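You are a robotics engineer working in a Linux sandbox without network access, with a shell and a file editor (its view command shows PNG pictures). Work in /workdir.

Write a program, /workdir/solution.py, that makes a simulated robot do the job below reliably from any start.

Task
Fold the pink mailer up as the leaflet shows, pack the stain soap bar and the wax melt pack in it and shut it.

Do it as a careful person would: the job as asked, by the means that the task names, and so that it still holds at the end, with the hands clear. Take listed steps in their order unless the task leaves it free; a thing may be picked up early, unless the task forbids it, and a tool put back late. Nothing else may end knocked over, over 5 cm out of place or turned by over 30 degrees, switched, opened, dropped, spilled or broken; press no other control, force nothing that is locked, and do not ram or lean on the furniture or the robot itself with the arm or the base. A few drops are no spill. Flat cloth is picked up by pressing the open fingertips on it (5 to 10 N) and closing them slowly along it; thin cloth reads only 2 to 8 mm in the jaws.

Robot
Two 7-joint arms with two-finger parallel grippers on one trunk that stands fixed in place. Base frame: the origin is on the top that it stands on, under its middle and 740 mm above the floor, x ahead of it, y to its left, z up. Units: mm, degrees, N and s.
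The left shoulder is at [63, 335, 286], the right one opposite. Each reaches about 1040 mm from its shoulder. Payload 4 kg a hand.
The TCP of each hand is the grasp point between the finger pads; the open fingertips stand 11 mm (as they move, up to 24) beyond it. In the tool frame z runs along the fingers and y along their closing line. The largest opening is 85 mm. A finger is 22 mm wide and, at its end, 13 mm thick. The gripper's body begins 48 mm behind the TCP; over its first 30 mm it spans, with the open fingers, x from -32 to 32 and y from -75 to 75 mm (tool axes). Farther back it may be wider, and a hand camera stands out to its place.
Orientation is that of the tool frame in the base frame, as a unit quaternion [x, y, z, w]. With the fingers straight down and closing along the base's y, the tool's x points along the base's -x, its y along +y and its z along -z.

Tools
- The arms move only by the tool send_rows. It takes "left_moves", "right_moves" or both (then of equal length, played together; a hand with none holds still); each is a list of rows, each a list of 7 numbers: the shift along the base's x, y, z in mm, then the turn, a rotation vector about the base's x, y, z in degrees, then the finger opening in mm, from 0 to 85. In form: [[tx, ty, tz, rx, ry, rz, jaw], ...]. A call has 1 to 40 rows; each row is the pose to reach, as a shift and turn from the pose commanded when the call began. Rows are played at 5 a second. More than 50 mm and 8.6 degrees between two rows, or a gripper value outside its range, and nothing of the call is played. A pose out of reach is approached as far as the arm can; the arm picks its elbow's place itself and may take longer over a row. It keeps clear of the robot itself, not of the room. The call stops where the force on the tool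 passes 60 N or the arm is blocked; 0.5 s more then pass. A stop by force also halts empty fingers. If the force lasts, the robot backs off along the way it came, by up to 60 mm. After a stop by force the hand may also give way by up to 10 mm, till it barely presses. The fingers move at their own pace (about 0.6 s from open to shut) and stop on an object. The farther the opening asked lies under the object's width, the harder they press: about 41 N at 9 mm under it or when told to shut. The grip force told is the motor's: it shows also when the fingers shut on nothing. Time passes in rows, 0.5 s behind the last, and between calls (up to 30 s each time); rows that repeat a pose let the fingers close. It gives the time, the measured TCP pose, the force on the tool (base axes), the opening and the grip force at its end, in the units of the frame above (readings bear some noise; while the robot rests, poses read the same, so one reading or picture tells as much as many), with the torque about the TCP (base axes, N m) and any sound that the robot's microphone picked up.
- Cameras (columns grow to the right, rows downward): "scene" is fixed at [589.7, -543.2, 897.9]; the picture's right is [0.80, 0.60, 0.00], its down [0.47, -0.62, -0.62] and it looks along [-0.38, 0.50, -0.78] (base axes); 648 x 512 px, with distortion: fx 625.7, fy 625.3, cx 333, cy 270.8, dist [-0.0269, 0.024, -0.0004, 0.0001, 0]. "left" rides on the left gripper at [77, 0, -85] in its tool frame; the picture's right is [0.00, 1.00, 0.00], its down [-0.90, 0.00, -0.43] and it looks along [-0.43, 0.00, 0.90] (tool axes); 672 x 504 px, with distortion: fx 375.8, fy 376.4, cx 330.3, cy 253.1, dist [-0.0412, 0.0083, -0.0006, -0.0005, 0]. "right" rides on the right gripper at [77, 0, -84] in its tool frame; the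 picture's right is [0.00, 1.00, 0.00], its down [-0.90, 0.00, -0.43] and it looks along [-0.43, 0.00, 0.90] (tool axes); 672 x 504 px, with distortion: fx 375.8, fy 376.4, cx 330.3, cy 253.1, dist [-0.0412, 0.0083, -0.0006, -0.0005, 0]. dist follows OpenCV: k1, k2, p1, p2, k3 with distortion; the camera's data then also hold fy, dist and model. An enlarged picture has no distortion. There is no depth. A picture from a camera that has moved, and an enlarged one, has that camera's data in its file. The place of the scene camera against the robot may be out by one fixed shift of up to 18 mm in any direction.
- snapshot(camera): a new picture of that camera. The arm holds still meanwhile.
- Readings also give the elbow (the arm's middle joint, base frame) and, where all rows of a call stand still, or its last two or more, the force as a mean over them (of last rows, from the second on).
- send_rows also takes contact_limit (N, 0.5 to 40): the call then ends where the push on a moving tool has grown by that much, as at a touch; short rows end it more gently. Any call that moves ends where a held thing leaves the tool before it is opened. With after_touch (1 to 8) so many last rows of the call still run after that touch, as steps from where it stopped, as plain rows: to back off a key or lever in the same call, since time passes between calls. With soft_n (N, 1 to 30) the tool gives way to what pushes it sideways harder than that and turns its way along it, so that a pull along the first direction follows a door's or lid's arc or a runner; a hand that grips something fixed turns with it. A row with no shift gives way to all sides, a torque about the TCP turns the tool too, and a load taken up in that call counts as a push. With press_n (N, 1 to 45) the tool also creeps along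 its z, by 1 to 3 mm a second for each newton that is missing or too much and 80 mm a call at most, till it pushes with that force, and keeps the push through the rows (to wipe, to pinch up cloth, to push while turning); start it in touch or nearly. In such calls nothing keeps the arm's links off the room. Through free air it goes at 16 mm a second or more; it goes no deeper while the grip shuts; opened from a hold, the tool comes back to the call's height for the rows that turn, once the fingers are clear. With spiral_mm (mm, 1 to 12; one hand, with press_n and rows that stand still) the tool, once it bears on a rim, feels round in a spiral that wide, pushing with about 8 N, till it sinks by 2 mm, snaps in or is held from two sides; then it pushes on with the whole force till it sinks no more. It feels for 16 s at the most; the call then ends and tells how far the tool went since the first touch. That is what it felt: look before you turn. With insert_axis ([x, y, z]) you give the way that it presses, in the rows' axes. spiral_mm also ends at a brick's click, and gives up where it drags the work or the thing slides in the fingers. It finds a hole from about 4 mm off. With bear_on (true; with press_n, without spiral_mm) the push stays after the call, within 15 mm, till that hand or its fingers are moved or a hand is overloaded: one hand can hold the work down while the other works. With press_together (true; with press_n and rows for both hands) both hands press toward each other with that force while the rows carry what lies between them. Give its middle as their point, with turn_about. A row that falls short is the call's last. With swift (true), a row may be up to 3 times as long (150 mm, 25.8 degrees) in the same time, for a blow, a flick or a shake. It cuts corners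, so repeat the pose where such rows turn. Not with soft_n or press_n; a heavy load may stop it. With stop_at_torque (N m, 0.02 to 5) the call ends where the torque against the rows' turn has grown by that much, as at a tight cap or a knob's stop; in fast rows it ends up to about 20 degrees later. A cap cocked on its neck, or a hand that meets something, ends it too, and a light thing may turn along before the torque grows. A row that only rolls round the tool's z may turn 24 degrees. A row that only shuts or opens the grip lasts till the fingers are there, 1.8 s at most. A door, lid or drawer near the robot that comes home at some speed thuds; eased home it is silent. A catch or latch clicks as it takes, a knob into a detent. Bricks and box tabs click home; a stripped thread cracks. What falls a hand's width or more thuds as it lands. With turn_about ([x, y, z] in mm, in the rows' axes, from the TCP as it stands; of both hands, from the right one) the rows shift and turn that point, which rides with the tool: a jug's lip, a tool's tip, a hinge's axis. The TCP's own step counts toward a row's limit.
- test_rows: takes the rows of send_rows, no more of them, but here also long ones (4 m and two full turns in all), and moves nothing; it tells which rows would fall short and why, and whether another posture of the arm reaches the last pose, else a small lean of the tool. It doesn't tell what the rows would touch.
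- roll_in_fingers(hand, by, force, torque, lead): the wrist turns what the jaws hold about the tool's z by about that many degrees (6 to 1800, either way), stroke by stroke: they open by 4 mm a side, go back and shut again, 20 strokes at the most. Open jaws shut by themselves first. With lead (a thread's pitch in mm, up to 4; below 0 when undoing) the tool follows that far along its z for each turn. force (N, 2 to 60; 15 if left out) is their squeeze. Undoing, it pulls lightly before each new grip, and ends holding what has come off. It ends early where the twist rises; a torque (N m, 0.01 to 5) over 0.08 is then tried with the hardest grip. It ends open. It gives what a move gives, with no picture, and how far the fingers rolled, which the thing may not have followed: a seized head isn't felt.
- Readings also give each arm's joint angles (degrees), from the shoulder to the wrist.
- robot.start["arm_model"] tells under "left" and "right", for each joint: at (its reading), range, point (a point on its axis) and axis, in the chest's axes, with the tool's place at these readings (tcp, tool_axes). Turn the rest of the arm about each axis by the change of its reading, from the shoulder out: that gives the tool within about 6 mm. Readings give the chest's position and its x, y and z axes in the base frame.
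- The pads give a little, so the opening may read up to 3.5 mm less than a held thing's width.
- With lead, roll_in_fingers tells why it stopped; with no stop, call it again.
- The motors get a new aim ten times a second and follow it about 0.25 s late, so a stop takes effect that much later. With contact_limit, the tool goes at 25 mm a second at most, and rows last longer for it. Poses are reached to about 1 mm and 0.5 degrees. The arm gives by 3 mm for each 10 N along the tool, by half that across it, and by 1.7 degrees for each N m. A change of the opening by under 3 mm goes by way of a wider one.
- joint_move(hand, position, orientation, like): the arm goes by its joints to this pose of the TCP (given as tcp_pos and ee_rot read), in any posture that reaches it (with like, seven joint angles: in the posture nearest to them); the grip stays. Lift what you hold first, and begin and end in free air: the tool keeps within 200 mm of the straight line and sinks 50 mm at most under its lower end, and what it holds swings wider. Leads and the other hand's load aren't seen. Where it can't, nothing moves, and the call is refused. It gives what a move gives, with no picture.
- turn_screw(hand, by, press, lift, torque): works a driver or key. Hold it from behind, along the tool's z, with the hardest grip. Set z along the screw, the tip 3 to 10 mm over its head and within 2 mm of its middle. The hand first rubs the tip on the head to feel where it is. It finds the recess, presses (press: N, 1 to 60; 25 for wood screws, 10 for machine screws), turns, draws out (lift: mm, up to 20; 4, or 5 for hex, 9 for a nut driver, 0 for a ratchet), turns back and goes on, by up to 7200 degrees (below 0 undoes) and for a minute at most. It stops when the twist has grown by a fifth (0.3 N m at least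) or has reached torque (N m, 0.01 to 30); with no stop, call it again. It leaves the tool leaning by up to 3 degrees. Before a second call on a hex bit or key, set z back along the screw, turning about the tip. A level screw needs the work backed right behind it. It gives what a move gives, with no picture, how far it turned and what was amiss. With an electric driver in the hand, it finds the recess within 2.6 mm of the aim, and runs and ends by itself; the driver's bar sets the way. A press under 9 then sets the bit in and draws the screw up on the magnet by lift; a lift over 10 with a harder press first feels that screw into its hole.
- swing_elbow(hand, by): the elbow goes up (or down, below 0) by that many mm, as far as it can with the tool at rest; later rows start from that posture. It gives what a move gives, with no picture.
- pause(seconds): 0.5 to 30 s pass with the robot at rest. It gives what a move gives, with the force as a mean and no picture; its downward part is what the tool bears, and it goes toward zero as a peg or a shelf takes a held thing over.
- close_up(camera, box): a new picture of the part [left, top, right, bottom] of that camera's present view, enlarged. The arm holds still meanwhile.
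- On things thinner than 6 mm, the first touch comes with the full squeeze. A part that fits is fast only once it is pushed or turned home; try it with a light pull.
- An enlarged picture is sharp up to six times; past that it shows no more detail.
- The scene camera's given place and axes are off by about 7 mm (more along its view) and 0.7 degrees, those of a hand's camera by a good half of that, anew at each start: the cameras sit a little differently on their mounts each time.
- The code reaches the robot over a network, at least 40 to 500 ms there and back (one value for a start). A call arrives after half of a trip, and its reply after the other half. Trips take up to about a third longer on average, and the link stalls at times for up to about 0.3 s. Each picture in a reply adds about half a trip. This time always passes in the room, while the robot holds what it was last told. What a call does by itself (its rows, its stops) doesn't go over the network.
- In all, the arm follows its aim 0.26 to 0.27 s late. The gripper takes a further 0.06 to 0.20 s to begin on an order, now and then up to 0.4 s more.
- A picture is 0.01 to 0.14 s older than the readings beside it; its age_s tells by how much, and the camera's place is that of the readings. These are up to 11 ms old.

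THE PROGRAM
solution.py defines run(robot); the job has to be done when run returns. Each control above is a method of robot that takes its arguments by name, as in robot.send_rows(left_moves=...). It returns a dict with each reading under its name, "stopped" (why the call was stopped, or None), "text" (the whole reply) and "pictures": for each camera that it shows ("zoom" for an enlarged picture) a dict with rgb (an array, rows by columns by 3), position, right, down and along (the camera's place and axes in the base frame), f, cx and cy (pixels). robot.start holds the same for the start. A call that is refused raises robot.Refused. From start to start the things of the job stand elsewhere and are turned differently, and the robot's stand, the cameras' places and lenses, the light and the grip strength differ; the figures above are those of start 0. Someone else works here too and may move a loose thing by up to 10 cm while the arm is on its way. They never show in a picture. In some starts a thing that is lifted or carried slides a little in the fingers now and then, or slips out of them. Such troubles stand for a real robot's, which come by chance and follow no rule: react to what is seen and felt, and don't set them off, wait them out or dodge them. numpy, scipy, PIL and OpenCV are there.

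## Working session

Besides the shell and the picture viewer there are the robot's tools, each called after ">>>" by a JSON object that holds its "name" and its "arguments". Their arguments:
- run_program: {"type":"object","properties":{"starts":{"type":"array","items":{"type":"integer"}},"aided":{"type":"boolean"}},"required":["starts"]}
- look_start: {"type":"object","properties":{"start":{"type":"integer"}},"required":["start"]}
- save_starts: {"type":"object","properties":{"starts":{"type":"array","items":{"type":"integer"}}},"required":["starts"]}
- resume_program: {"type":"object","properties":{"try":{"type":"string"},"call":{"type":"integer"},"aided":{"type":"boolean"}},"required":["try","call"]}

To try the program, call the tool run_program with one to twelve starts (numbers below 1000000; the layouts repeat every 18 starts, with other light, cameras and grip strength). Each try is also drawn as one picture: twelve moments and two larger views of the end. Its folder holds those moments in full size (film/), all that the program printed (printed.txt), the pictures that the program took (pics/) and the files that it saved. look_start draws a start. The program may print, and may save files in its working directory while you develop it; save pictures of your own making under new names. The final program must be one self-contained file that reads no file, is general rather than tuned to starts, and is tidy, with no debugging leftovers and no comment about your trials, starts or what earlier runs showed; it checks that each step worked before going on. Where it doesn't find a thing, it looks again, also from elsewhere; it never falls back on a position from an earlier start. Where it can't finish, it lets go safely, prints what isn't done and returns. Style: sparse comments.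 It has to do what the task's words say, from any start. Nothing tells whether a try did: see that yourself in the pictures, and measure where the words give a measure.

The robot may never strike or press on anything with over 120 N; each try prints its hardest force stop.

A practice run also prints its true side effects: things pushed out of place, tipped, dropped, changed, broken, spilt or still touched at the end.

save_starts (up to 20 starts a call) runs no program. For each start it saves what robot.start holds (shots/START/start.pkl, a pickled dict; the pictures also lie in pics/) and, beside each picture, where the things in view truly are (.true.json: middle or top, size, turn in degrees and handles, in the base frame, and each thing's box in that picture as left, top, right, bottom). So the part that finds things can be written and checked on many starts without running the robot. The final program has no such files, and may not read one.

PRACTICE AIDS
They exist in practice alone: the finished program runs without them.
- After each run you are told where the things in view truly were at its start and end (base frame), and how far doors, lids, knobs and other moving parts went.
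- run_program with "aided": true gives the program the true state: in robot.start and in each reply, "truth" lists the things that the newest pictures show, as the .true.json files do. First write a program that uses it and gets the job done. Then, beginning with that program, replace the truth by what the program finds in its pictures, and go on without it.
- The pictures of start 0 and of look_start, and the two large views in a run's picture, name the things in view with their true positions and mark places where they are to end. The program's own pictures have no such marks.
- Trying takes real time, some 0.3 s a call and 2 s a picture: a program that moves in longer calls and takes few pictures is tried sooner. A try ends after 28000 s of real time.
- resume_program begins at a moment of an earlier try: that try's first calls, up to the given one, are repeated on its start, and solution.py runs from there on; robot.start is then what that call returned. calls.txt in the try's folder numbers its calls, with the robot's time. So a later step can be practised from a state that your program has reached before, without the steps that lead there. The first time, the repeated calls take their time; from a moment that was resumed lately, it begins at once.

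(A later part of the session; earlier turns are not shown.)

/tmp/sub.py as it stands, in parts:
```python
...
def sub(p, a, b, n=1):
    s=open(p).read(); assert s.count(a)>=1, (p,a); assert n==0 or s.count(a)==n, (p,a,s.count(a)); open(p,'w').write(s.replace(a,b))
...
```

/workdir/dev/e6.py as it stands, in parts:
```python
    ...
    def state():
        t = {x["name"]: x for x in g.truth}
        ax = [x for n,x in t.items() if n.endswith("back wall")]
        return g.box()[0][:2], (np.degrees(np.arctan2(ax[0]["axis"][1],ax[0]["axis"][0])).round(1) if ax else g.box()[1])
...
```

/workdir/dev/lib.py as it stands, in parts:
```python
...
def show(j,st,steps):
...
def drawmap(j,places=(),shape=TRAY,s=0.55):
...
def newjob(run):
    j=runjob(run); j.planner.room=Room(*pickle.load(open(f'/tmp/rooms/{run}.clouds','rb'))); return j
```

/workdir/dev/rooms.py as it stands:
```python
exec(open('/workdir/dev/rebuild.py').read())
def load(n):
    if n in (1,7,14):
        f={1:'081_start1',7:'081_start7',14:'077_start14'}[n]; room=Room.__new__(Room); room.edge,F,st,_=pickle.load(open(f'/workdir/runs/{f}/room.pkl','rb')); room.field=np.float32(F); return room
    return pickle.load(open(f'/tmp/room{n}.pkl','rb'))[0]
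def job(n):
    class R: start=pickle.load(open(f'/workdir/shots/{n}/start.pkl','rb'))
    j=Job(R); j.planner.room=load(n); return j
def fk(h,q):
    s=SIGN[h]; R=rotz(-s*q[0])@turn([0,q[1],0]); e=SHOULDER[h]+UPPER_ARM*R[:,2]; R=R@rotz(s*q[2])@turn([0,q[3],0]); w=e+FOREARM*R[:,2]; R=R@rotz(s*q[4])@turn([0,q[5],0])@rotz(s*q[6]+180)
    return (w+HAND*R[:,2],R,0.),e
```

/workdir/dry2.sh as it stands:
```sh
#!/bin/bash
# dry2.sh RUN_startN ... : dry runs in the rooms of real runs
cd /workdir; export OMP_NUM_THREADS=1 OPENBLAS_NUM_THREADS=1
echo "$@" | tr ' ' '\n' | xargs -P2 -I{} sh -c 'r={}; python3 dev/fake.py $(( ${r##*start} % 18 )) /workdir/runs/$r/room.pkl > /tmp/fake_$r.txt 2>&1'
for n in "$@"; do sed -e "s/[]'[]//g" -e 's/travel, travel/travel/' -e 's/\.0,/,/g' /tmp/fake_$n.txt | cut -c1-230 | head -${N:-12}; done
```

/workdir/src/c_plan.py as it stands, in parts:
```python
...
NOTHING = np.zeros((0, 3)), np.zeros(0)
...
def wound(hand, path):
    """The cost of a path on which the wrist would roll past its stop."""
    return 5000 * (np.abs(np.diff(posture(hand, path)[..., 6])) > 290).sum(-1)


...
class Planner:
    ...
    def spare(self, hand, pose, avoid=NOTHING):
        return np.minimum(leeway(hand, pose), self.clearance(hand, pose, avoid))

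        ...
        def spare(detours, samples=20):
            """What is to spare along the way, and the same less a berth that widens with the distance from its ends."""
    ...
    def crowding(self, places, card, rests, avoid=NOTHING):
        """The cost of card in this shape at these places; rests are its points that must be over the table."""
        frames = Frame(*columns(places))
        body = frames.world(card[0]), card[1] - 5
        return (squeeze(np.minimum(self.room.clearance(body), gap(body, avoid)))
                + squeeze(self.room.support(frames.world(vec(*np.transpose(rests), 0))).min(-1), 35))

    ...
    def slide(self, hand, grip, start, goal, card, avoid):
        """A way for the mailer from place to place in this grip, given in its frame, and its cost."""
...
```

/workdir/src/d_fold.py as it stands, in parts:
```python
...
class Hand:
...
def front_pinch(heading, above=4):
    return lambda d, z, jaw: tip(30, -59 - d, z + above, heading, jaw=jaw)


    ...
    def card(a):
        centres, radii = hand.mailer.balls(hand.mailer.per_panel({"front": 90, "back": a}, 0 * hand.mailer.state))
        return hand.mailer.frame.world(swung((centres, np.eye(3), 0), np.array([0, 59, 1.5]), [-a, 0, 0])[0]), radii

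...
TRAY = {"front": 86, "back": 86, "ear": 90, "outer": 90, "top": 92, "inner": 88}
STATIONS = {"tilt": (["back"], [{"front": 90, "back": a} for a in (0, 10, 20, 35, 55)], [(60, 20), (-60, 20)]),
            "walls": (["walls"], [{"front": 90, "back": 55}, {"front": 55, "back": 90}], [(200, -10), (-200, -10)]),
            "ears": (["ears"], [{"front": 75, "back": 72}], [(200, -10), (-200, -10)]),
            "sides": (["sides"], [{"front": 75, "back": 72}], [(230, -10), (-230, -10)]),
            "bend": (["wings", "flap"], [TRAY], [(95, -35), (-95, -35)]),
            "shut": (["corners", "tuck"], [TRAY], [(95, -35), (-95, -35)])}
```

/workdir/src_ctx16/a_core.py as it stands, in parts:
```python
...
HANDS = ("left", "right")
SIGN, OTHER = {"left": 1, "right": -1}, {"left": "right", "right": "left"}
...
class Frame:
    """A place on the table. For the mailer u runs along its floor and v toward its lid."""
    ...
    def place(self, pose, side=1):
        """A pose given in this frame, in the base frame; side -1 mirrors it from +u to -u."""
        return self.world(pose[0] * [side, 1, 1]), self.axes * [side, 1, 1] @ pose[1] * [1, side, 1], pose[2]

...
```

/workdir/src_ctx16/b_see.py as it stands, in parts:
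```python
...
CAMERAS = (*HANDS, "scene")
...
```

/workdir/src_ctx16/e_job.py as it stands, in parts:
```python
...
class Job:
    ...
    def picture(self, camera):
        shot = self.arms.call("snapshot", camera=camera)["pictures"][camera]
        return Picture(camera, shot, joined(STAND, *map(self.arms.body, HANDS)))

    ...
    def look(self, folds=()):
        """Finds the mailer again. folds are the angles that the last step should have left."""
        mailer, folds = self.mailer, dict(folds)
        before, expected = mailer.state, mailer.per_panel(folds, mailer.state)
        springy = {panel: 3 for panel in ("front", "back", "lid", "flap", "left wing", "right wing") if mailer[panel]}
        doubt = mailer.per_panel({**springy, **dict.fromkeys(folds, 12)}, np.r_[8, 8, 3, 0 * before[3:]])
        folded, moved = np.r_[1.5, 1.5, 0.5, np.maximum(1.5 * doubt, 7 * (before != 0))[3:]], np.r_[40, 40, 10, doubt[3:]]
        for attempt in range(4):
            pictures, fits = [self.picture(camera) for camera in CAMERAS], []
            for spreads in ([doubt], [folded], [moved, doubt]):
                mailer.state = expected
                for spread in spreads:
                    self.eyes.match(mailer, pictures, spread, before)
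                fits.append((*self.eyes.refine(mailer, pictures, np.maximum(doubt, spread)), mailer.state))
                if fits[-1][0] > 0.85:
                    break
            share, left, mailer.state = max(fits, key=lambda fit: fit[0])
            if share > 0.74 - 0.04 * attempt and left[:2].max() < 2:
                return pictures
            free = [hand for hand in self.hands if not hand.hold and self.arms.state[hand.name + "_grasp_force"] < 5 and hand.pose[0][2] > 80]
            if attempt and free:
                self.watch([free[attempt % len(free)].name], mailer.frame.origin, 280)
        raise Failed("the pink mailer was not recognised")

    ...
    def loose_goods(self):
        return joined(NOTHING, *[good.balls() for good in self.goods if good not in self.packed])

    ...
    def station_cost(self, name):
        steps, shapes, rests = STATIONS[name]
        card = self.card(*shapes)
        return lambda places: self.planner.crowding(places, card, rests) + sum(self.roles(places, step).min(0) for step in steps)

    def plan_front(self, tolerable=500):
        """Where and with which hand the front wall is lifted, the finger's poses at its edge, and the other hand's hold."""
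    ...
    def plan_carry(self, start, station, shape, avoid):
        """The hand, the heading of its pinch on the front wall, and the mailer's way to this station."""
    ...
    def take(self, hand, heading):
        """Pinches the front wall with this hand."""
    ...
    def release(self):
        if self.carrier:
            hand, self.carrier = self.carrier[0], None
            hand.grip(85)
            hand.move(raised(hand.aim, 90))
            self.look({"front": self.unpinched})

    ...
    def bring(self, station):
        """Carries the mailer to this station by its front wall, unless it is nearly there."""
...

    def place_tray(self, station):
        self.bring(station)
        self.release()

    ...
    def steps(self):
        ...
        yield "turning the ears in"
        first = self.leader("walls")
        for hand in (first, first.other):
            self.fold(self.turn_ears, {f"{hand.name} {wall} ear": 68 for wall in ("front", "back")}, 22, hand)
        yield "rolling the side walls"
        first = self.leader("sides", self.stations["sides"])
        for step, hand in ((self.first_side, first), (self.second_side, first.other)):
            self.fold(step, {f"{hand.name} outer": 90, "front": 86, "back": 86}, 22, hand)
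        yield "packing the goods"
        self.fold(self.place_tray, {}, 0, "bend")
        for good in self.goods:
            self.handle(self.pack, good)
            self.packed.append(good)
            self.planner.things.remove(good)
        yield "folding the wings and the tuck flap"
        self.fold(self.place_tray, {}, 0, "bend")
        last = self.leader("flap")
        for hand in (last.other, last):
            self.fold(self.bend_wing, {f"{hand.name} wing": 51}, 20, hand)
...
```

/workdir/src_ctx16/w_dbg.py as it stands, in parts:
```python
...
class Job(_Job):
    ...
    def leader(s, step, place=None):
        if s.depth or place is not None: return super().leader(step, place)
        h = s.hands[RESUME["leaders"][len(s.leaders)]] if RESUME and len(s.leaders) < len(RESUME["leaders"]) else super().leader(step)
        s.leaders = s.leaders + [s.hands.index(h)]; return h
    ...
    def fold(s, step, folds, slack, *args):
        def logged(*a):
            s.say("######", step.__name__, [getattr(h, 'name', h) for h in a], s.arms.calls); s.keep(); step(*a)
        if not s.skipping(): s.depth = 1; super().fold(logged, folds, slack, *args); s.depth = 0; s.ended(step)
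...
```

View /tmp/strip.png

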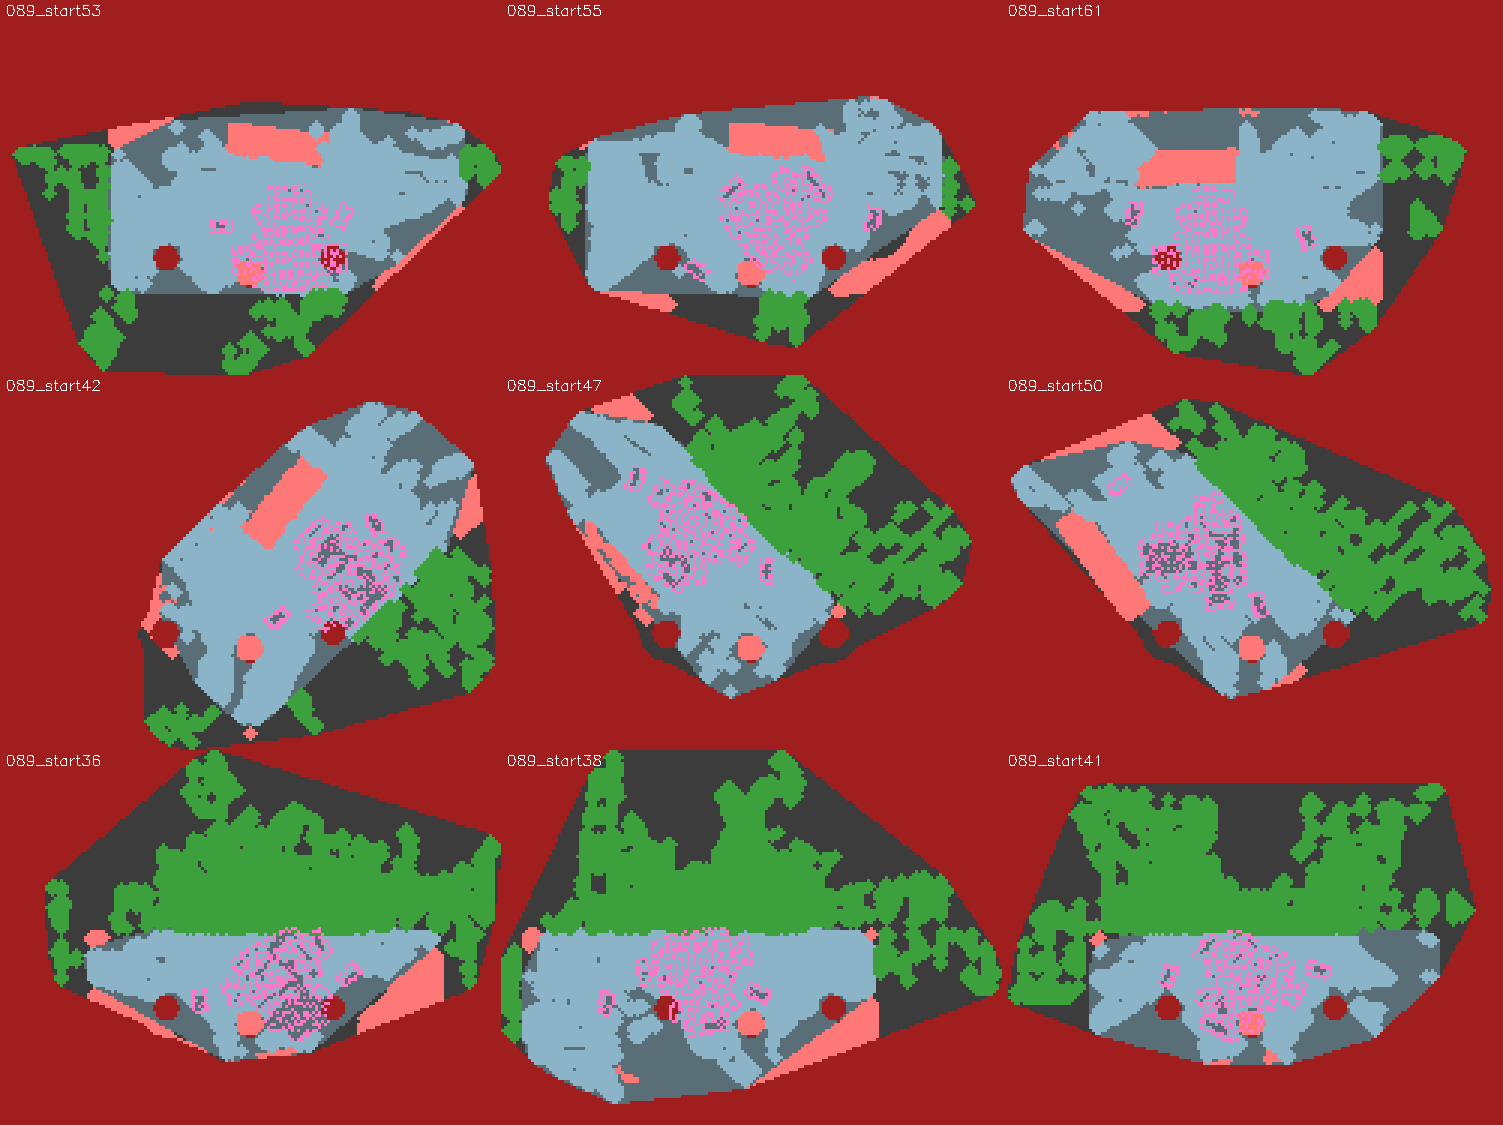

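```bash
cd /workdir && python3 dev/seen.py 088_start17 088_start35 088_start19 088_start37 088_start25 088_start43 && python3 - <<'E'
import json,numpy as np
for n,(c,r) in (('207',(90,450)),('220',(90,450))):
    s=json.load(open(f'/workdir/runs/089_start53/pics/{n}_left.json')); d=np.array(s['along'])+np.array(s['right'])*(c-s['cx'])/s['f']+np.array(s['down'])*(r-s['cy'])/s['f']; p=np.array(s['position'])
    print(p.round(),[(p+d*(z-p[2])/d[2]).round() for z in (0,50,98)])
E
grep -h -i "pen pot" runs/*/printed.txt runs/*start17/log.txt 2>/dev/null | head -3
```

```text
[538. 297. 119.] [array([701., 408.,   0.]), array([632., 361.,  50.]), array([567., 317.,  98.])]
[539. 296. 120.] [array([701., 405.,   0.]), array([633., 360.,  50.]), array([568., 316.,  98.])]
```

View /tmp/strip.png

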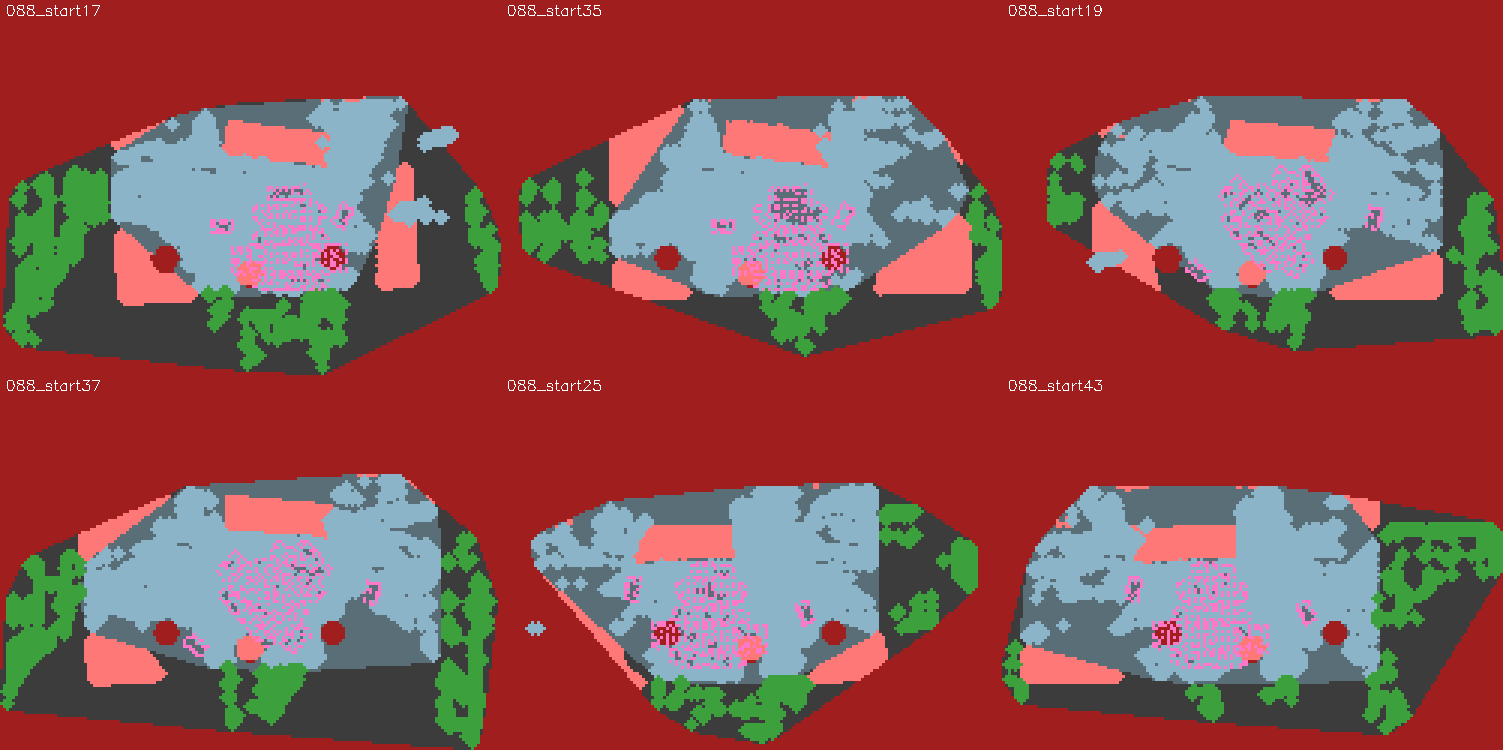

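```bash
cd /workdir && python3 - <<'E'
exec(open('/workdir/dev/sub.py').read())
sub(E,'''            pictures, fits = [self.picture(camera) for camera in CAMERAS], []
''','''            too_near = [hand.name for hand in self.hands if hand.hold and attempt % 2]
            pictures, fits = [self.picture(camera) for camera in CAMERAS if camera not in too_near], []
''')
E
./b.sh a b c d e w; grep -n "clouds" dev/fake.py | head; (N=10 ./dry2.sh 089_start53 089_start55 088_start19 088_start17 > /tmp/d1.txt 2>&1; N=10 ./dry2.sh 088_start35 088_start37 089_start61 089_start42 > /tmp/d2.txt 2>&1 ) & cat src/b_see.py
```

```text
44:        new = '/tmp/rooms/' + sys.argv[2].split('/')[-2] + '.clouds'
# ---------------------------------------------------------------- seeing

CAMERAS = (*HANDS, "scene")
MOUNT_ERROR = np.array([[4] * 3 + [0.4] * 3] * 2 + [[11] * 3 + [0.7] * 3])
# A colour's weights on red, green and blue, and the least that they give for it at a brightness of one.
COLOURS = {"pink": ((1, -2, 1), 0.058), "green": ((-1.3, 2, -0.7), 0.04), "purple": ((0, -2, 2), 0.095)}


class Picture:
    """A picture without distortion. A mount is a correction of the camera's place: a shift and a turn in its own axes."""

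    def __init__(self, camera, shot, robot_body):
        self.camera, self.position = camera, np.array(shot["position"], float)
        self.axes = np.array([shot["right"], shot["down"], shot["along"]], float)
        self.lens = np.array([[shot["f"], 0, shot["cx"]], [0, shot.get("fy", shot["f"]), shot["cy"]], [0, 0, 1]])
        self.rgb = cv2.undistort(np.ascontiguousarray(shot["rgb"]), self.lens, np.array(shot.get("dist", np.zeros(5)), float))
        self.size, self.fields, self.robot_body = self.rgb.shape[1::-1], {}, robot_body
        column, row = np.meshgrid(*[np.arange(1.5, n, 4) for n in self.size])
        rays = vec(column, row, 1) @ np.linalg.inv(self.lens).T @ self.axes
        centres, radii = robot_body[0] - self.position, robot_body[1] + 15 * (robot_body[0][:, 2] > 300) * (camera == "scene")
        outside = norm(centres) > radii + 20
        hit = rays @ centres[outside].T > norm(rays)[..., None] * np.sqrt(norm(centres[outside]) ** 2 - radii[outside] ** 2)
        self.robot = cv2.resize(np.uint8(hit.any(-1)), self.size) > 0

    def project(self, points, mount):
        """The pixels of these points and their depths."""
        seen = ((points - self.position) @ self.axes.T - mount[..., None, :3]) @ inverse(turn(mount[..., 3:]))
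        depth = np.maximum(seen[..., 2], 10)
        return seen[..., :2] / depth[..., None] * self.lens.diagonal()[:2] + self.lens[:2, 2], depth

    def field(self, colour):
        """Above zero where the picture has this colour, below where it has not, and NaN where that is hidden."""
        if colour not in self.fields:
            rgb = cv2.GaussianBlur(np.float32(self.rgb), (0, 0), 0.9)
            brightness, excess = rgb.sum(-1) + 30, {}
            for name, (weights, least) in COLOURS.items():
                tint = rgb @ np.float32(weights)
                background = 0 if name == "pink" else np.percentile((tint / brightness)[::8, ::8], 75)
                excess[name] = tint - max(least, background + 0.045) * brightness
            tint = rgb @ np.float32(COLOURS[colour][0])
            field, hidden = np.minimum(excess[colour], tint - 0.45 * cv2.dilate(tint, np.ones((5, 5)))), self.robot
            if colour == "pink":
                goods = cv2.morphologyEx(np.uint8((excess["green"] > 8) | (excess["purple"] > 0)), cv2.MORPH_OPEN, np.ones((3, 3)))
                hidden = hidden | (cv2.dilate(goods, np.ones((9, 9))) > 0)
            else:
                field = np.where(ndimage.binary_fill_holes(field > 0), np.abs(field), field)
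                hidden = hidden & (field <= 0)
            self.fields[colour] = np.float32(np.where(hidden, np.nan, field))
        return self.fields[colour]


def stereo(a, b):
    """The points that two pictures, taken side by side, both show, with the table's top put at zero."""
    shift = b.position - a.position
    across = shift / norm(shift)
    down = np.cross(a.axes[2], across)
    axes = np.array([across, down / norm(down), np.cross(across, down) / norm(down)])
    lens, size = np.array([[376, 0, 464], [0, 376, 252], [0, 0, 1.0]]), (800, 504)
    greys, usable = [], []
    for picture in (a, b):
        warp = lens @ axes @ np.linalg.inv(picture.lens @ picture.axes)
        greys.append(cv2.warpPerspective(cv2.GaussianBlur(cv2.cvtColor(picture.rgb, cv2.COLOR_RGB2GRAY), (0, 0), 0.8), warp, size))
        usable.append(cv2.erode(cv2.warpPerspective(np.uint8(~picture.robot), warp, size), np.ones((11, 11))) > 0)
    matcher = cv2.StereoSGBM_create(0, 128, 7, 400, 3200, 1, 15, 20, 150, 1)
    disparity = matcher.compute(*greys) / 16
    grain = cv2.blur(np.abs(cv2.Sobel(greys[0], cv2.CV_32F, 1, 0)), (7, 7))
    row, column = 2 * np.array(np.nonzero(((disparity > 5) & usable[0] & (grain > 6))[::2, ::2]))
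    d = disparity[row, column]
    points = a.position + vec(column, row, 1) @ np.linalg.inv(lens).T @ axes * (376 * norm(shift) / d)[:, None]
    good, grey, level = usable[1][row, np.maximum(column - d, 0).astype(int)], greys[0][row, column], np.abs(points[:, 2]) < 25
    points[:, 2] -= np.median(np.r_[np.zeros(300), points[good & level, 2]])
    # The matching carries the table's top on into dark tiles.
    good &= ~level | (grey > 0.35 * np.percentile(greys[0][usable[0]], 85))
    high = points[:, 2] > 25
    good[high] &= gap((points[high, None], np.zeros(1)), a.robot_body) > 25
    return points[good]


def sample(image, pixels):
    return cv2.remap(image, np.float32(pixels), None, cv2.INTER_LINEAR, borderValue=np.nan)


class Thing:
    """Hinged panels on the table. Its state is x, y, yaw and then the angle of each panel but the first.

    A panel is (name, parent, a point of its hinge, the hinge's axis, its outline when all lie flat).
    """

    def __init__(self, name, colour, panels, thickness):
        self.name, self.colour, self.panels, self.thickness = name, colour, panels, thickness
        self.index = {panel[0]: k + 2 for k, panel in enumerate(panels)}
        self.state = np.zeros(len(panels) + 2)
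        points, outward, owner = [], [], []
        for k, panel in enumerate(panels):
            corners = vec(*np.transpose(panel[4]), 0)
            way = np.sign(cv2.contourArea(np.float32(panel[4]), True))
            for a, b in zip(corners, np.roll(corners, -1, 0)):
                shares = np.linspace(0, 1, int(norm(b - a) / 7) + 2)[:-1]
                points += [a + (b - a) * t for t in shares]
                outward += [np.cross(b - a, UP) * way / norm(b - a) * (t > 0) for t in shares]
                owner += [k] * len(shares)
        self.points, self.outward, self.owner = np.array(points), np.array(outward), np.array(owner)

    @property
    def frame(self):
        return Frame(*self.state[:3])

    def __getitem__(self, panel):
        return self.state[self.index[panel]]

    def per_panel(self, values, base):
        """A copy of base with new values for the panels whose names end in the given words."""
        base = np.array(base, float)
        for (words, value), (name, k) in product(values.items(), self.index.items()):
            if name.endswith(words):
                base[k] = value
        return base

    def placed(self, states):
        """The rotation and the shift of each panel."""
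        placed = {self.panels[0][0]: (rotz(states[..., 2]), vec(states[..., 0], states[..., 1], self.thickness / 2))}
        for name, parent, point, axis, _ in self.panels[1:]:
            R0, t0 = placed[parent]
            R = R0 @ turn(states[..., self.index[name], None] * vec(*axis, 0))
            placed[name] = R, t0 + apply(R0 - R, vec(*point, 0))
        return np.stack([R for R, _ in placed.values()], -3), np.stack([t for _, t in placed.values()], -2)

    def outline(self, states, eye=None, which=slice(None), out=0):
        """Points along the panels' edges, on the faces toward the eye."""
        R, t = self.placed(states)
        if eye is not None:
            t = t + R[..., 2] * self.thickness / 2 * np.sign(((eye - t) * R[..., 2]).sum(-1))[..., None]
        return apply(R[..., self.owner[which], :, :], (self.points + out * self.outward)[which]) + t[..., self.owner[which], :]

    def balls(self, state=None):
        edge = self.outline(self.state if state is None else state)
        middles = np.array([edge[self.owner == k].mean(0) for k in range(len(self.panels))])[self.owner]
        return thinned((middles + (edge - middles) * np.linspace(1, 0, 5)[:, None, None], np.array(5.0)))

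    def paint(self, pixels, size, which=slice(None)):
        mask = np.zeros(size[::-1], np.uint8)
        for polygon in np.split(np.int32(pixels * 8), np.flatnonzero(np.diff(self.owner[which])) + 1):
            cv2.fillPoly(mask, [polygon], 1, shift=3)
        return mask


def mailer_panels():
    def across(half, near, far, *middle):
        side = [(half, near), (half, far), *middle]
        return side + [(-u, v) for u, v in side[::-1]]

    def along(*side):
        return [*side, *[(u, -v) for u, v in side[::-1]]]

    ear = [(94.6, 62), (149, 62), (149, 102), (125, 116), (94.6, 117.5)]
    wing = [(87.5, 124), (110, 135), (125, 151), (140, 170), (140, 211), (87.5, 229)]
    panels = [("floor", None, None, None, across(98, -59, 59)),
              ("front", "floor", (0, -59), (-1, 0), across(94.6, -59, -121, (10, -121), (6, -113))),
              ("back", "floor", (0, 59), (1, 0), across(94.6, 59, 121)),
              ("lid", "back", (0, 121), (1, 0), across(87.5, 121, 236)),
              ("flap", "lid", (0, 236), (1, 0), across(82, 236, 275, (76, 288), (64, 293)))]
    for hand, s in SIGN.items():
        for name, parent, u, outline in (
                ("front ear", "front", 94.6, [(u, -v) for u, v in ear]), ("back ear", "back", 94.6, ear), ("wing", "lid", 87.5, wing),
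                ("outer", "floor", 98, along((98, 60), (161, 60))), ("top", hand + " outer", 161, along((161, 58), (168, 58))),
                ("inner", hand + " top", 168, along((168, 56), (228, 53)))):
            panels.append((f"{hand} {name}", parent, (s * u, 0), (0, -s), [(s * u, v) for u, v in outline]))
    return panels


def block(name, colour, length, width, height):
    a, b = length / 2, width / 2
    panels = [("floor", None, None, None, [(a, b), (-a, b), (-a, -b), (a, -b)])]
    for s in (1, -1):
        panels += [(f"{s} side", "floor", (0, s * b), (s, 0), [(a, s * b), (a, s * (b + height)), (-a, s * (b + height)), (-a, s * b)]),
                   (f"{s} end", "floor", (s * a, 0), (0, -s), [(s * a, b), (s * (a + height), b), (s * (a + height), -b), (s * a, -b)])]
    thing = Thing(name, colour, panels, 0)
    thing.state[3:] = 90
    return thing


class Eyes:
    """Fits things to pictures."""

    def __init__(self):
        self.mounts = np.zeros((3, 6))

    def mount(self, picture):
        return self.mounts[CAMERAS.index(picture.camera)]

    def spot(self, thing, pictures):
        """Puts a thing that lies flat where the pictures, laid on the table, show it best."""
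        y, x = np.meshgrid(np.arange(-900, 900, 5.0), np.arange(-300, 1000, 5.0))
        points = thing.outline(np.r_[0, 0, 0, thing.state[3:]])
        votes, reach = np.zeros(x.shape, np.float32), int(norm(points).max() / 5) + 1
        for picture in pictures:
            pixels = picture.project(vec(x, y, points[:, 2].max() * 0.7), self.mount(picture))[0]
            votes += np.nan_to_num(np.where(pixels[..., 0] > 0, 0.3, 0) + np.sign(sample(picture.field(thing.colour), pixels)))
        found = []
        for yaw in range(0, 360, 5):
            mask = thing.paint((points @ rotz(yaw).T)[:, 1::-1] / 5 + reach, (2 * reach + 1,) * 2)
            _, score, _, at = cv2.minMaxLoc(cv2.filter2D(np.clip(votes, -1, 2), -1, np.float32(mask) / mask.sum(), borderType=0))
            found.append((score, x[at[::-1]], y[at[::-1]], yaw))
        thing.state[:3] = max(found)[1:]

    def match(self, thing, pictures, doubt, *other_states):
        """Shifts and folds the thing till it covers what has its colour."""
        expected, corners, views = thing.state.copy(), ~thing.outward.any(1) | (np.arange(len(thing.owner)) % 5 == 0), []
        for picture in pictures:
            votes = np.nan_to_num(np.sign(picture.field(thing.colour)))
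            patch = (4 * np.clip(norm(picture.position - thing.frame.origin), 200, 700) / picture.lens[0, 0]) ** 2
            views.append((picture, cv2.resize(votes, None, fx=0.25, fy=0.25, interpolation=cv2.INTER_AREA) * patch / 150))

        def cost(states):
            costs, points = np.log1p(((states - expected) / (doubt + 1e-6)) ** 2).sum(-1), thing.outline(states, which=corners)
            for picture, votes in views:
                for k, pixels in enumerate(picture.project(points, self.mount(picture))[0]):
                    costs[k] -= np.vdot(votes, thing.paint((pixels - 1.5) / 4, votes.shape[::-1], corners))
            return costs

        thing.state = search(cost, [expected, *other_states], 2 * doubt, 9, 14 + 4 * np.count_nonzero(doubt))[0]

    def shows(self, picture, thing):
        """Whether the thing's colour fills much of its place in this picture."""
        pixels = picture.project(thing.outline(thing.state), self.mount(picture))[0]
        place = thing.paint(pixels, picture.size) > 0
        return np.sum(picture.field(thing.colour)[place] > 0) > max(0.4 * place.sum(), 100)

    def edges(self, thing, picture, reach):
        """For the thing's outline in this picture: its points, their normals, their pixels per mm, and how far out an edge is."""
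        mount, field = self.mount(picture), picture.field(thing.colour)
        pixels, depth = picture.project(thing.outline(thing.state, picture.position), mount)
        along = np.roll(pixels, -1, 0) - np.roll(pixels, 1, 0)
        normals = along[:, ::-1] * [1, -1]
        normals *= np.sign((normals * (picture.project(thing.outline(thing.state, picture.position, out=1), mount)[0] - pixels)).sum(1))[:, None]
        normals /= norm(normals)[:, None] + 1e-9
        covered = sample(np.float32(thing.paint(pixels, picture.size)), pixels[:, None] + normals[:, None] * np.array([-5, 2, 4, 7])[:, None])
        bare = (covered[:, 0] > 0.5) & (covered[:, 1:].max(1) < 0.5)
        shown = np.isfinite(sample(field, pixels[:, None] + normals[:, None] * np.array([-4, 0, 4])[:, None])).all(1)
        which = np.flatnonzero(bare & shown & thing.outward.any(1) & (depth > 60))
        if not len(which):
            return None
        scale, steps = picture.lens[0, 0] / depth[which], np.arange(-40, 41)
        profile = sample(field, pixels[which, None] + normals[which, None] * steps[:, None])
        inside, outside = profile > 0, profile <= 0
        crossing = inside[:, :-5] & inside[:, 2:-3] & outside[:, 3:-2] & outside[:, 4:-1]
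        with np.errstate(divide="ignore", invalid="ignore"):
            offsets = np.where(crossing, steps[2:-3] + profile[:, 2:-3] / (profile[:, 2:-3] - profile[:, 3:-2]), np.inf)
        offset = offsets[np.arange(len(which)), np.abs(offsets).argmin(1)]
        return which, normals[which], scale, np.where(np.abs(offset) < reach * scale + 2, offset, np.inf)

    def refine(self, thing, pictures, doubt, calibrate=False):
        """Draws the outline onto the edges. Gives the share of it that lies on an edge, and the doubt left in each value."""
        count = len(thing.state)
        expected, doubt = np.r_[thing.state, 0 * self.mounts.ravel()], np.r_[doubt, calibrate * MOUNT_ERROR.ravel()]
        free, left = np.flatnonzero(doubt), doubt.copy()
        for reach in (22, 16, 11) * calibrate + (12, 8, 5, 4, 3, 3):
            values = np.r_[thing.state, self.mounts.ravel()]
            nudged = values + np.r_[[0 * values], 0.05 * np.eye(len(values))[free]]
            normal, pull, hits = np.diag(doubt[free] ** -2.0), (expected - values)[free] / doubt[free] ** 2, [[False]]
            for picture in pictures:
                edges = self.edges(thing, picture, reach)
                if edges:
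                    which, normals, scale, offset = edges
                    mounts = nudged[:, count:].reshape(-1, 3, 6)[:, CAMERAS.index(picture.camera)]
                    pixels = picture.project(thing.outline(nudged[:, :count], picture.position, which), mounts)[0]
                    slope = ((pixels[1:] - pixels[0]) * normals).sum(-1) / 0.05
                    weight = 1 / (1 + (offset / (reach * scale / 3 + 0.7)) ** 2) / (6 + 3 * scale ** 2)
                    normal += slope * weight @ slope.T
                    pull += slope @ (weight * np.nan_to_num(offset, posinf=0))
                    hits.append(np.isfinite(offset))
            values[free] += np.linalg.solve(normal, pull)
            thing.state, self.mounts = values[:count], values[count:].reshape(3, 6)
        left[free] = np.sqrt(np.linalg.inv(normal).diagonal())
        return np.concatenate(hits).mean(), left[:count]
```

```bash
cd /workdir && for r in 47 36; do echo == $r; awk '/###### first_side/{f=1} f' runs/089_start$r/log.txt | grep -E "######|^#[0-9]+ .* F=[0-9]+" | sed -e 's/ e\[.*q\[[^]]*\]//' | cut -c1-110; done
```

```text
== 47
###### first_side ['left'] 205
#225 t491 l tip[123,0,74] ri=4 rt=-4 ro=71 rbe=81 rfe=81 F=66 B=67
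#248 t538 l tip[212,0,135] ri=23 rt=24 B=86 F=85 ro=41
#255 t551 l tip[83,0,17] ri=75 ro=90 rt=78 rfe=92 lbe=65 lfe=64 B=84 F=83
#268 t573 l tip[91,1,69] F=84
###### second_side ['right'] 273
###### place_tray ['bend'] 348
#350 t737 r tip[-29,-59,11] F=90
###### pack stain soap bar 365
###### pack wax melt pack 384
###### place_tray ['bend'] 403
###### bend_wing ['left'] 406
###### bend_wing ['right'] 427
###### bend_flap ['right'] 449
###### place_tray ['shut'] 464
###### shut [] 467
== 36
###### first_side ['left'] 215
#237 t457 l tip[122,0,72] ri=4 rt=-4 ro=72 rbe=81 rfe=81 F=66 B=66
#260 t499 l tip[214,-1,135] ri=22 rt=27 B=89 F=87
###### second_side ['right'] 285
###### place_tray ['bend'] 360
###### pack stain soap bar 363
###### pack wax melt pack 383
###### place_tray ['bend'] 403
###### bend_wing ['left'] 406
###### bend_wing ['right'] 426
###### bend_flap ['right'] 445
###### place_tray ['shut'] 460
###### shut [] 463
```

```bash
cd /workdir && python3 - <<'E'
exec(open('/workdir/dev/sub.py').read())
sub(E,'''    def place_tray(self, station):
''','''    def square_front(self):
        """A pinch sets the front wall upright, where the locked sides then hold it."""
        self.bring("bend")
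        if not self.carrier:
            self.take(*self.plan_carry(self.mailer.state[:3], "bend", TRAY, self.loose_goods())[:2])
        self.release()

    def place_tray(self, station):
''')
sub(E,'''        yield "packing the goods"
        self.fold(self.place_tray, {}, 0, "bend")
''','''        self.fold(self.square_front, {}, 0)
        yield "packing the goods"
''')
E
./b.sh a b c d e w; sed -n 90,200p src/w_dbg.py; sleep 400; cat /tmp/d1.txt
```

```text
        s.eyes.refine, s.planner.route = logged, routed
    def keep(s):
        d = {k: getattr(s, k) for k in ("stations", "swept")}
        d.update(states=[t.state for t in (s.mailer, *s.goods)], mounts=s.eyes.mounts, carrier=s.carrier and (s.carrier[0].name, s.carrier[1]), creased=[h.name for h in s.creased], packed=len(s.packed),
                 holds=[(next((k for k, v in globals().items() if v is h.hold and k.endswith("_HOLD")), None), h.strain) for h in s.hands], aim=s.arms.aim)
        d.update(count=s.count, leaders=s.leaders, call=s.arms.calls)
        pickle.dump(d, open(f"state_{s.arms.calls:03d}.pkl", "wb"))
    def survey(s):
        if not RESUME: return super().survey()
        d = RESUME; s.planner.room = Room.__new__(Room); s.planner.room.edge, s.planner.room.field = np.float32(d["edge"]), np.float32(d["field"])
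        for t, st in zip((s.mailer, *s.goods), d["states"]): t.state = st
        named = dict(zip(HANDS, s.hands)); s.stations, s.swept, s.eyes.mounts, s.arms.aim = d["stations"], d["swept"], d["mounts"], d["aim"]
        s.carrier, s.creased = d["carrier"] and (named[d["carrier"][0]], d["carrier"][1]), {named[h] for h in d["creased"]}
        for h, (hold, strain) in zip(s.hands, d["holds"]): h.hold, h.strain = hold and globals()[hold], strain
    def skipping(s):
        s.count += 1
        return RESUME and s.count < RESUME["count"]
    def leader(s, step, place=None):
        if s.depth or place is not None: return super().leader(step, place)
        h = s.hands[RESUME["leaders"][len(s.leaders)]] if RESUME and len(s.leaders) < len(RESUME["leaders"]) else super().leader(step)
        s.leaders = s.leaders + [s.hands.index(h)]; return h
    def plan(s):
        if RESUME: return
        r = s.planner.room; pickle.dump((r.edge, np.float16(r.field), [t.state for t in (s.mailer, *s.goods)], s.arms.aim), open("room.pkl", "wb"))
        t = time.process_time(); super().plan()
        s.say("PLAN cpu", round(t), round(time.process_time() - t), {k: (v.round().tolist(), round(float(s.station_cost(k)([v])[0]))) for k, v in s.stations.items()})
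    def let_go(s):
        s.say("LETGO", s.arms.calls, traceback.format_exc().strip().split("Failed: ")[-1][:100], re.findall(r", in (\w+)", traceback.format_exc())[2:]); super().let_go()
    def fold(s, step, folds, slack, *args):
        def logged(*a):
            s.say("######", step.__name__, [getattr(h, 'name', h) for h in a], s.arms.calls); s.keep(); step(*a)
        if not s.skipping(): s.depth = 1; super().fold(logged, folds, slack, *args); s.depth = 0; s.ended(step)
    def handle(s, step, good):
        def logged(g):
            s.say("######", step.__name__, g.name, s.arms.calls); s.keep(); step(g)
        if not s.skipping(): s.depth = 1; super().handle(logged, good); s.depth = 0; s.ended(step)
    def ended(s, step):
        if step.__name__ == STOP: raise KeyboardInterrupt


def run(robot):
    job, part = Job(robot), None
    try:
        for part in job.steps():
            pass
        print("DONE", job.arms.calls, round(job.arms.state["clock"]), "cpu", round(time.process_time())); job.say("DONE")
    except (Failed, robot.Refused) as trouble:
        job.say("FAILED", trouble); job.let_go(); print(f"Not done from {part} on: {trouble}.")
    except KeyboardInterrupt:
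        job.say("STOPPED")
    except Exception:
        open("crash.txt", "w").write(traceback.format_exc()); job.say("CRASH", traceback.format_exc()[-200:], re.findall(r", in (\w+)", traceback.format_exc())); print("CRASH")


STOP = RESUME = None
==== layout 17
  carry tilt left 180 14447, 13751, 13764, 15073
PLAN cpu 2 124 {walls: (297, 187, 81, 0), ears: (274, 218, 75, 73), sides: (286, 196, 81, 72), tilt: (258, 235, 164, 36), bend: (235, -18, 96, 1), shut: (287, -1, 90, 0)}
  park purple 190. 111. 269. 151. 492.  -0.
  carry tilt left 180 13837, 13748, 13766, 14469
  52 l d 223..248 q7 26 room 68 raise_back, bring
DONE 351 635 cpu 195
  joint moves 19 swings 5
==== layout 1
  carry tilt right 0 970, 1709, 788, 788
PLAN cpu 2 112 {walls: (287, 191, 81, 78), ears: (275, 211, 76, 74), sides: (287, 191, 81, 74), tilt: (303, 188, 112, 155), bend: (233, -20, 96, 1), shut: (286, 16, 91, 1)}
  park purple  13. 213. 232. 118. 475.  69.
  carry tilt right 0 970, 1709, 788, 788
DONE 357 603 cpu 148
  joint moves 26 swings 7
==== layout 1
  carry tilt right 0 860, 1094, 707, 707
PLAN cpu 2 78 {walls: (305, 204, 79, 0), ears: (285, 219, 73, 3), sides: (292, 208, 79, 50), tilt: (311, 175, 109, 120), bend: (285, 54, 91, 38), shut: (285, 54, 91, 7)}
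  park purple  12. 217. 232. 540. 235. 160.
  carry tilt right 0 860, 1094, 707, 707
DONE 352 601 cpu 112
  joint moves 25 swings 7
==== layout 17
PLAN cpu 3 102 {walls: (281, 181, 83, 21), ears: (275, 178, 80, 482), sides: (296, 182, 83, 0), tilt: (302, 188, 112, 154), bend: (244, -12, 97, 1), shut: (286, 15, 91, 0)}
  park purple 190. 112. 269. 526. 222. 160.
DONE 362 631 cpu 160
  joint moves 23 swings 6
```

```bash
cd /workdir && sleep 120; cat /tmp/d2.txt; cat > /tmp/t.py <<'E'
exec(open('/workdir/dev/lib.py').read())
j=newjob('089_start53'); st=pickle.load(open('/workdir/runs/089_start53/room.pkl','rb'))[2]
for t,s in zip(j.planner.things,st): t.state=s
start=j.plan_front()[0]; print(start)
P=j.planner
for goal in ((258,235,164),(303,188,112)):
    goal=np.array(goal,float); print(goal,j.station_cost('tilt')([goal]), j.leader('back',goal).name)
    for h in HANDS:
      for hd in (180,0):
        at=front_pinch(hd); card=j.card({'front':90}); path,c=P.slide(h,at(0,6,0),start,goal,card,NOTHING); poses=Frame(*path.T).place(at(0,6,0),SIGN[h])
        print('  ',h,hd,round(c),'crowd',P.crowding(path,card,[(0,65)]).max().round(),'spare',P.spare(h,poses).min().round(),'wound',wound(h,poses))
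E
python3 /tmp/t.py
```

```text
[  60.11092466 -128.38965152  322.85328324]
[258. 235. 164.] [36.51968566] right
   left 180 13922 crowd 981.0 spare -137.0 wound 0
   left 0 13933 crowd 981.0 spare -137.0 wound 0
   right 180 14446 crowd 211.0 spare -140.0 wound 0
   right 0 15069 crowd 3225.0 spare -140.0 wound 0
[303. 188. 112.] [505.23008646] left
   left 180 367 crowd 464.0 spare 29.0 wound 0
   left 0 378 crowd 464.0 spare 6.0 wound 0
   right 180 14451 crowd 464.0 spare -140.0 wound 0
   right 0 14794 crowd 768.0 spare -140.0 wound 0
```

```bash
cd /workdir && cat /tmp/d2.txt; cat > /tmp/t.py <<'E'
exec(open('/workdir/dev/lib.py').read())
j=newjob('089_start53'); P=j.planner
for st in ((303,188,112),(323,153,105)):
    st=np.array(st,float); print(st,j.station_cost('tilt')([st]),P.crowding([st],j.card(*STATIONS['tilt'][1]),STATIONS['tilt'][2])); show(j,st,['back'])
a=drawmap(j,[(303,188,112)],{'front':90},0.45)
j=newjob('088_start17'); st=np.array((275,178,80.)); show(j,st,['ears'])
cv2.imwrite('/tmp/strip.png',np.hstack([a,drawmap(j,[st],{'front':75,'back':72},0.45)]))
E
python3 /tmp/t.py
```

```text
[303. 188. 112.] [505.23008646] [463.86631557]
   back [4.10000e+01 3.58986e+05]
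[323. 153. 105.] [429.54621474] [399.77427189]
   back [3.000e+01 3.704e+05]
   ears [543. 543.]
      l [143,-88,14]h-90l[17,-19] room 8 lee 115 gap 317 d450 q7 26
      r [144,-112,14]h-90l[14,-10] room 2 lee 106 gap 321 d431 q7 -17
      r [143,-88,14]h-90l[17,-19] room 1 lee 109 gap 323 d437 q7 -7
```

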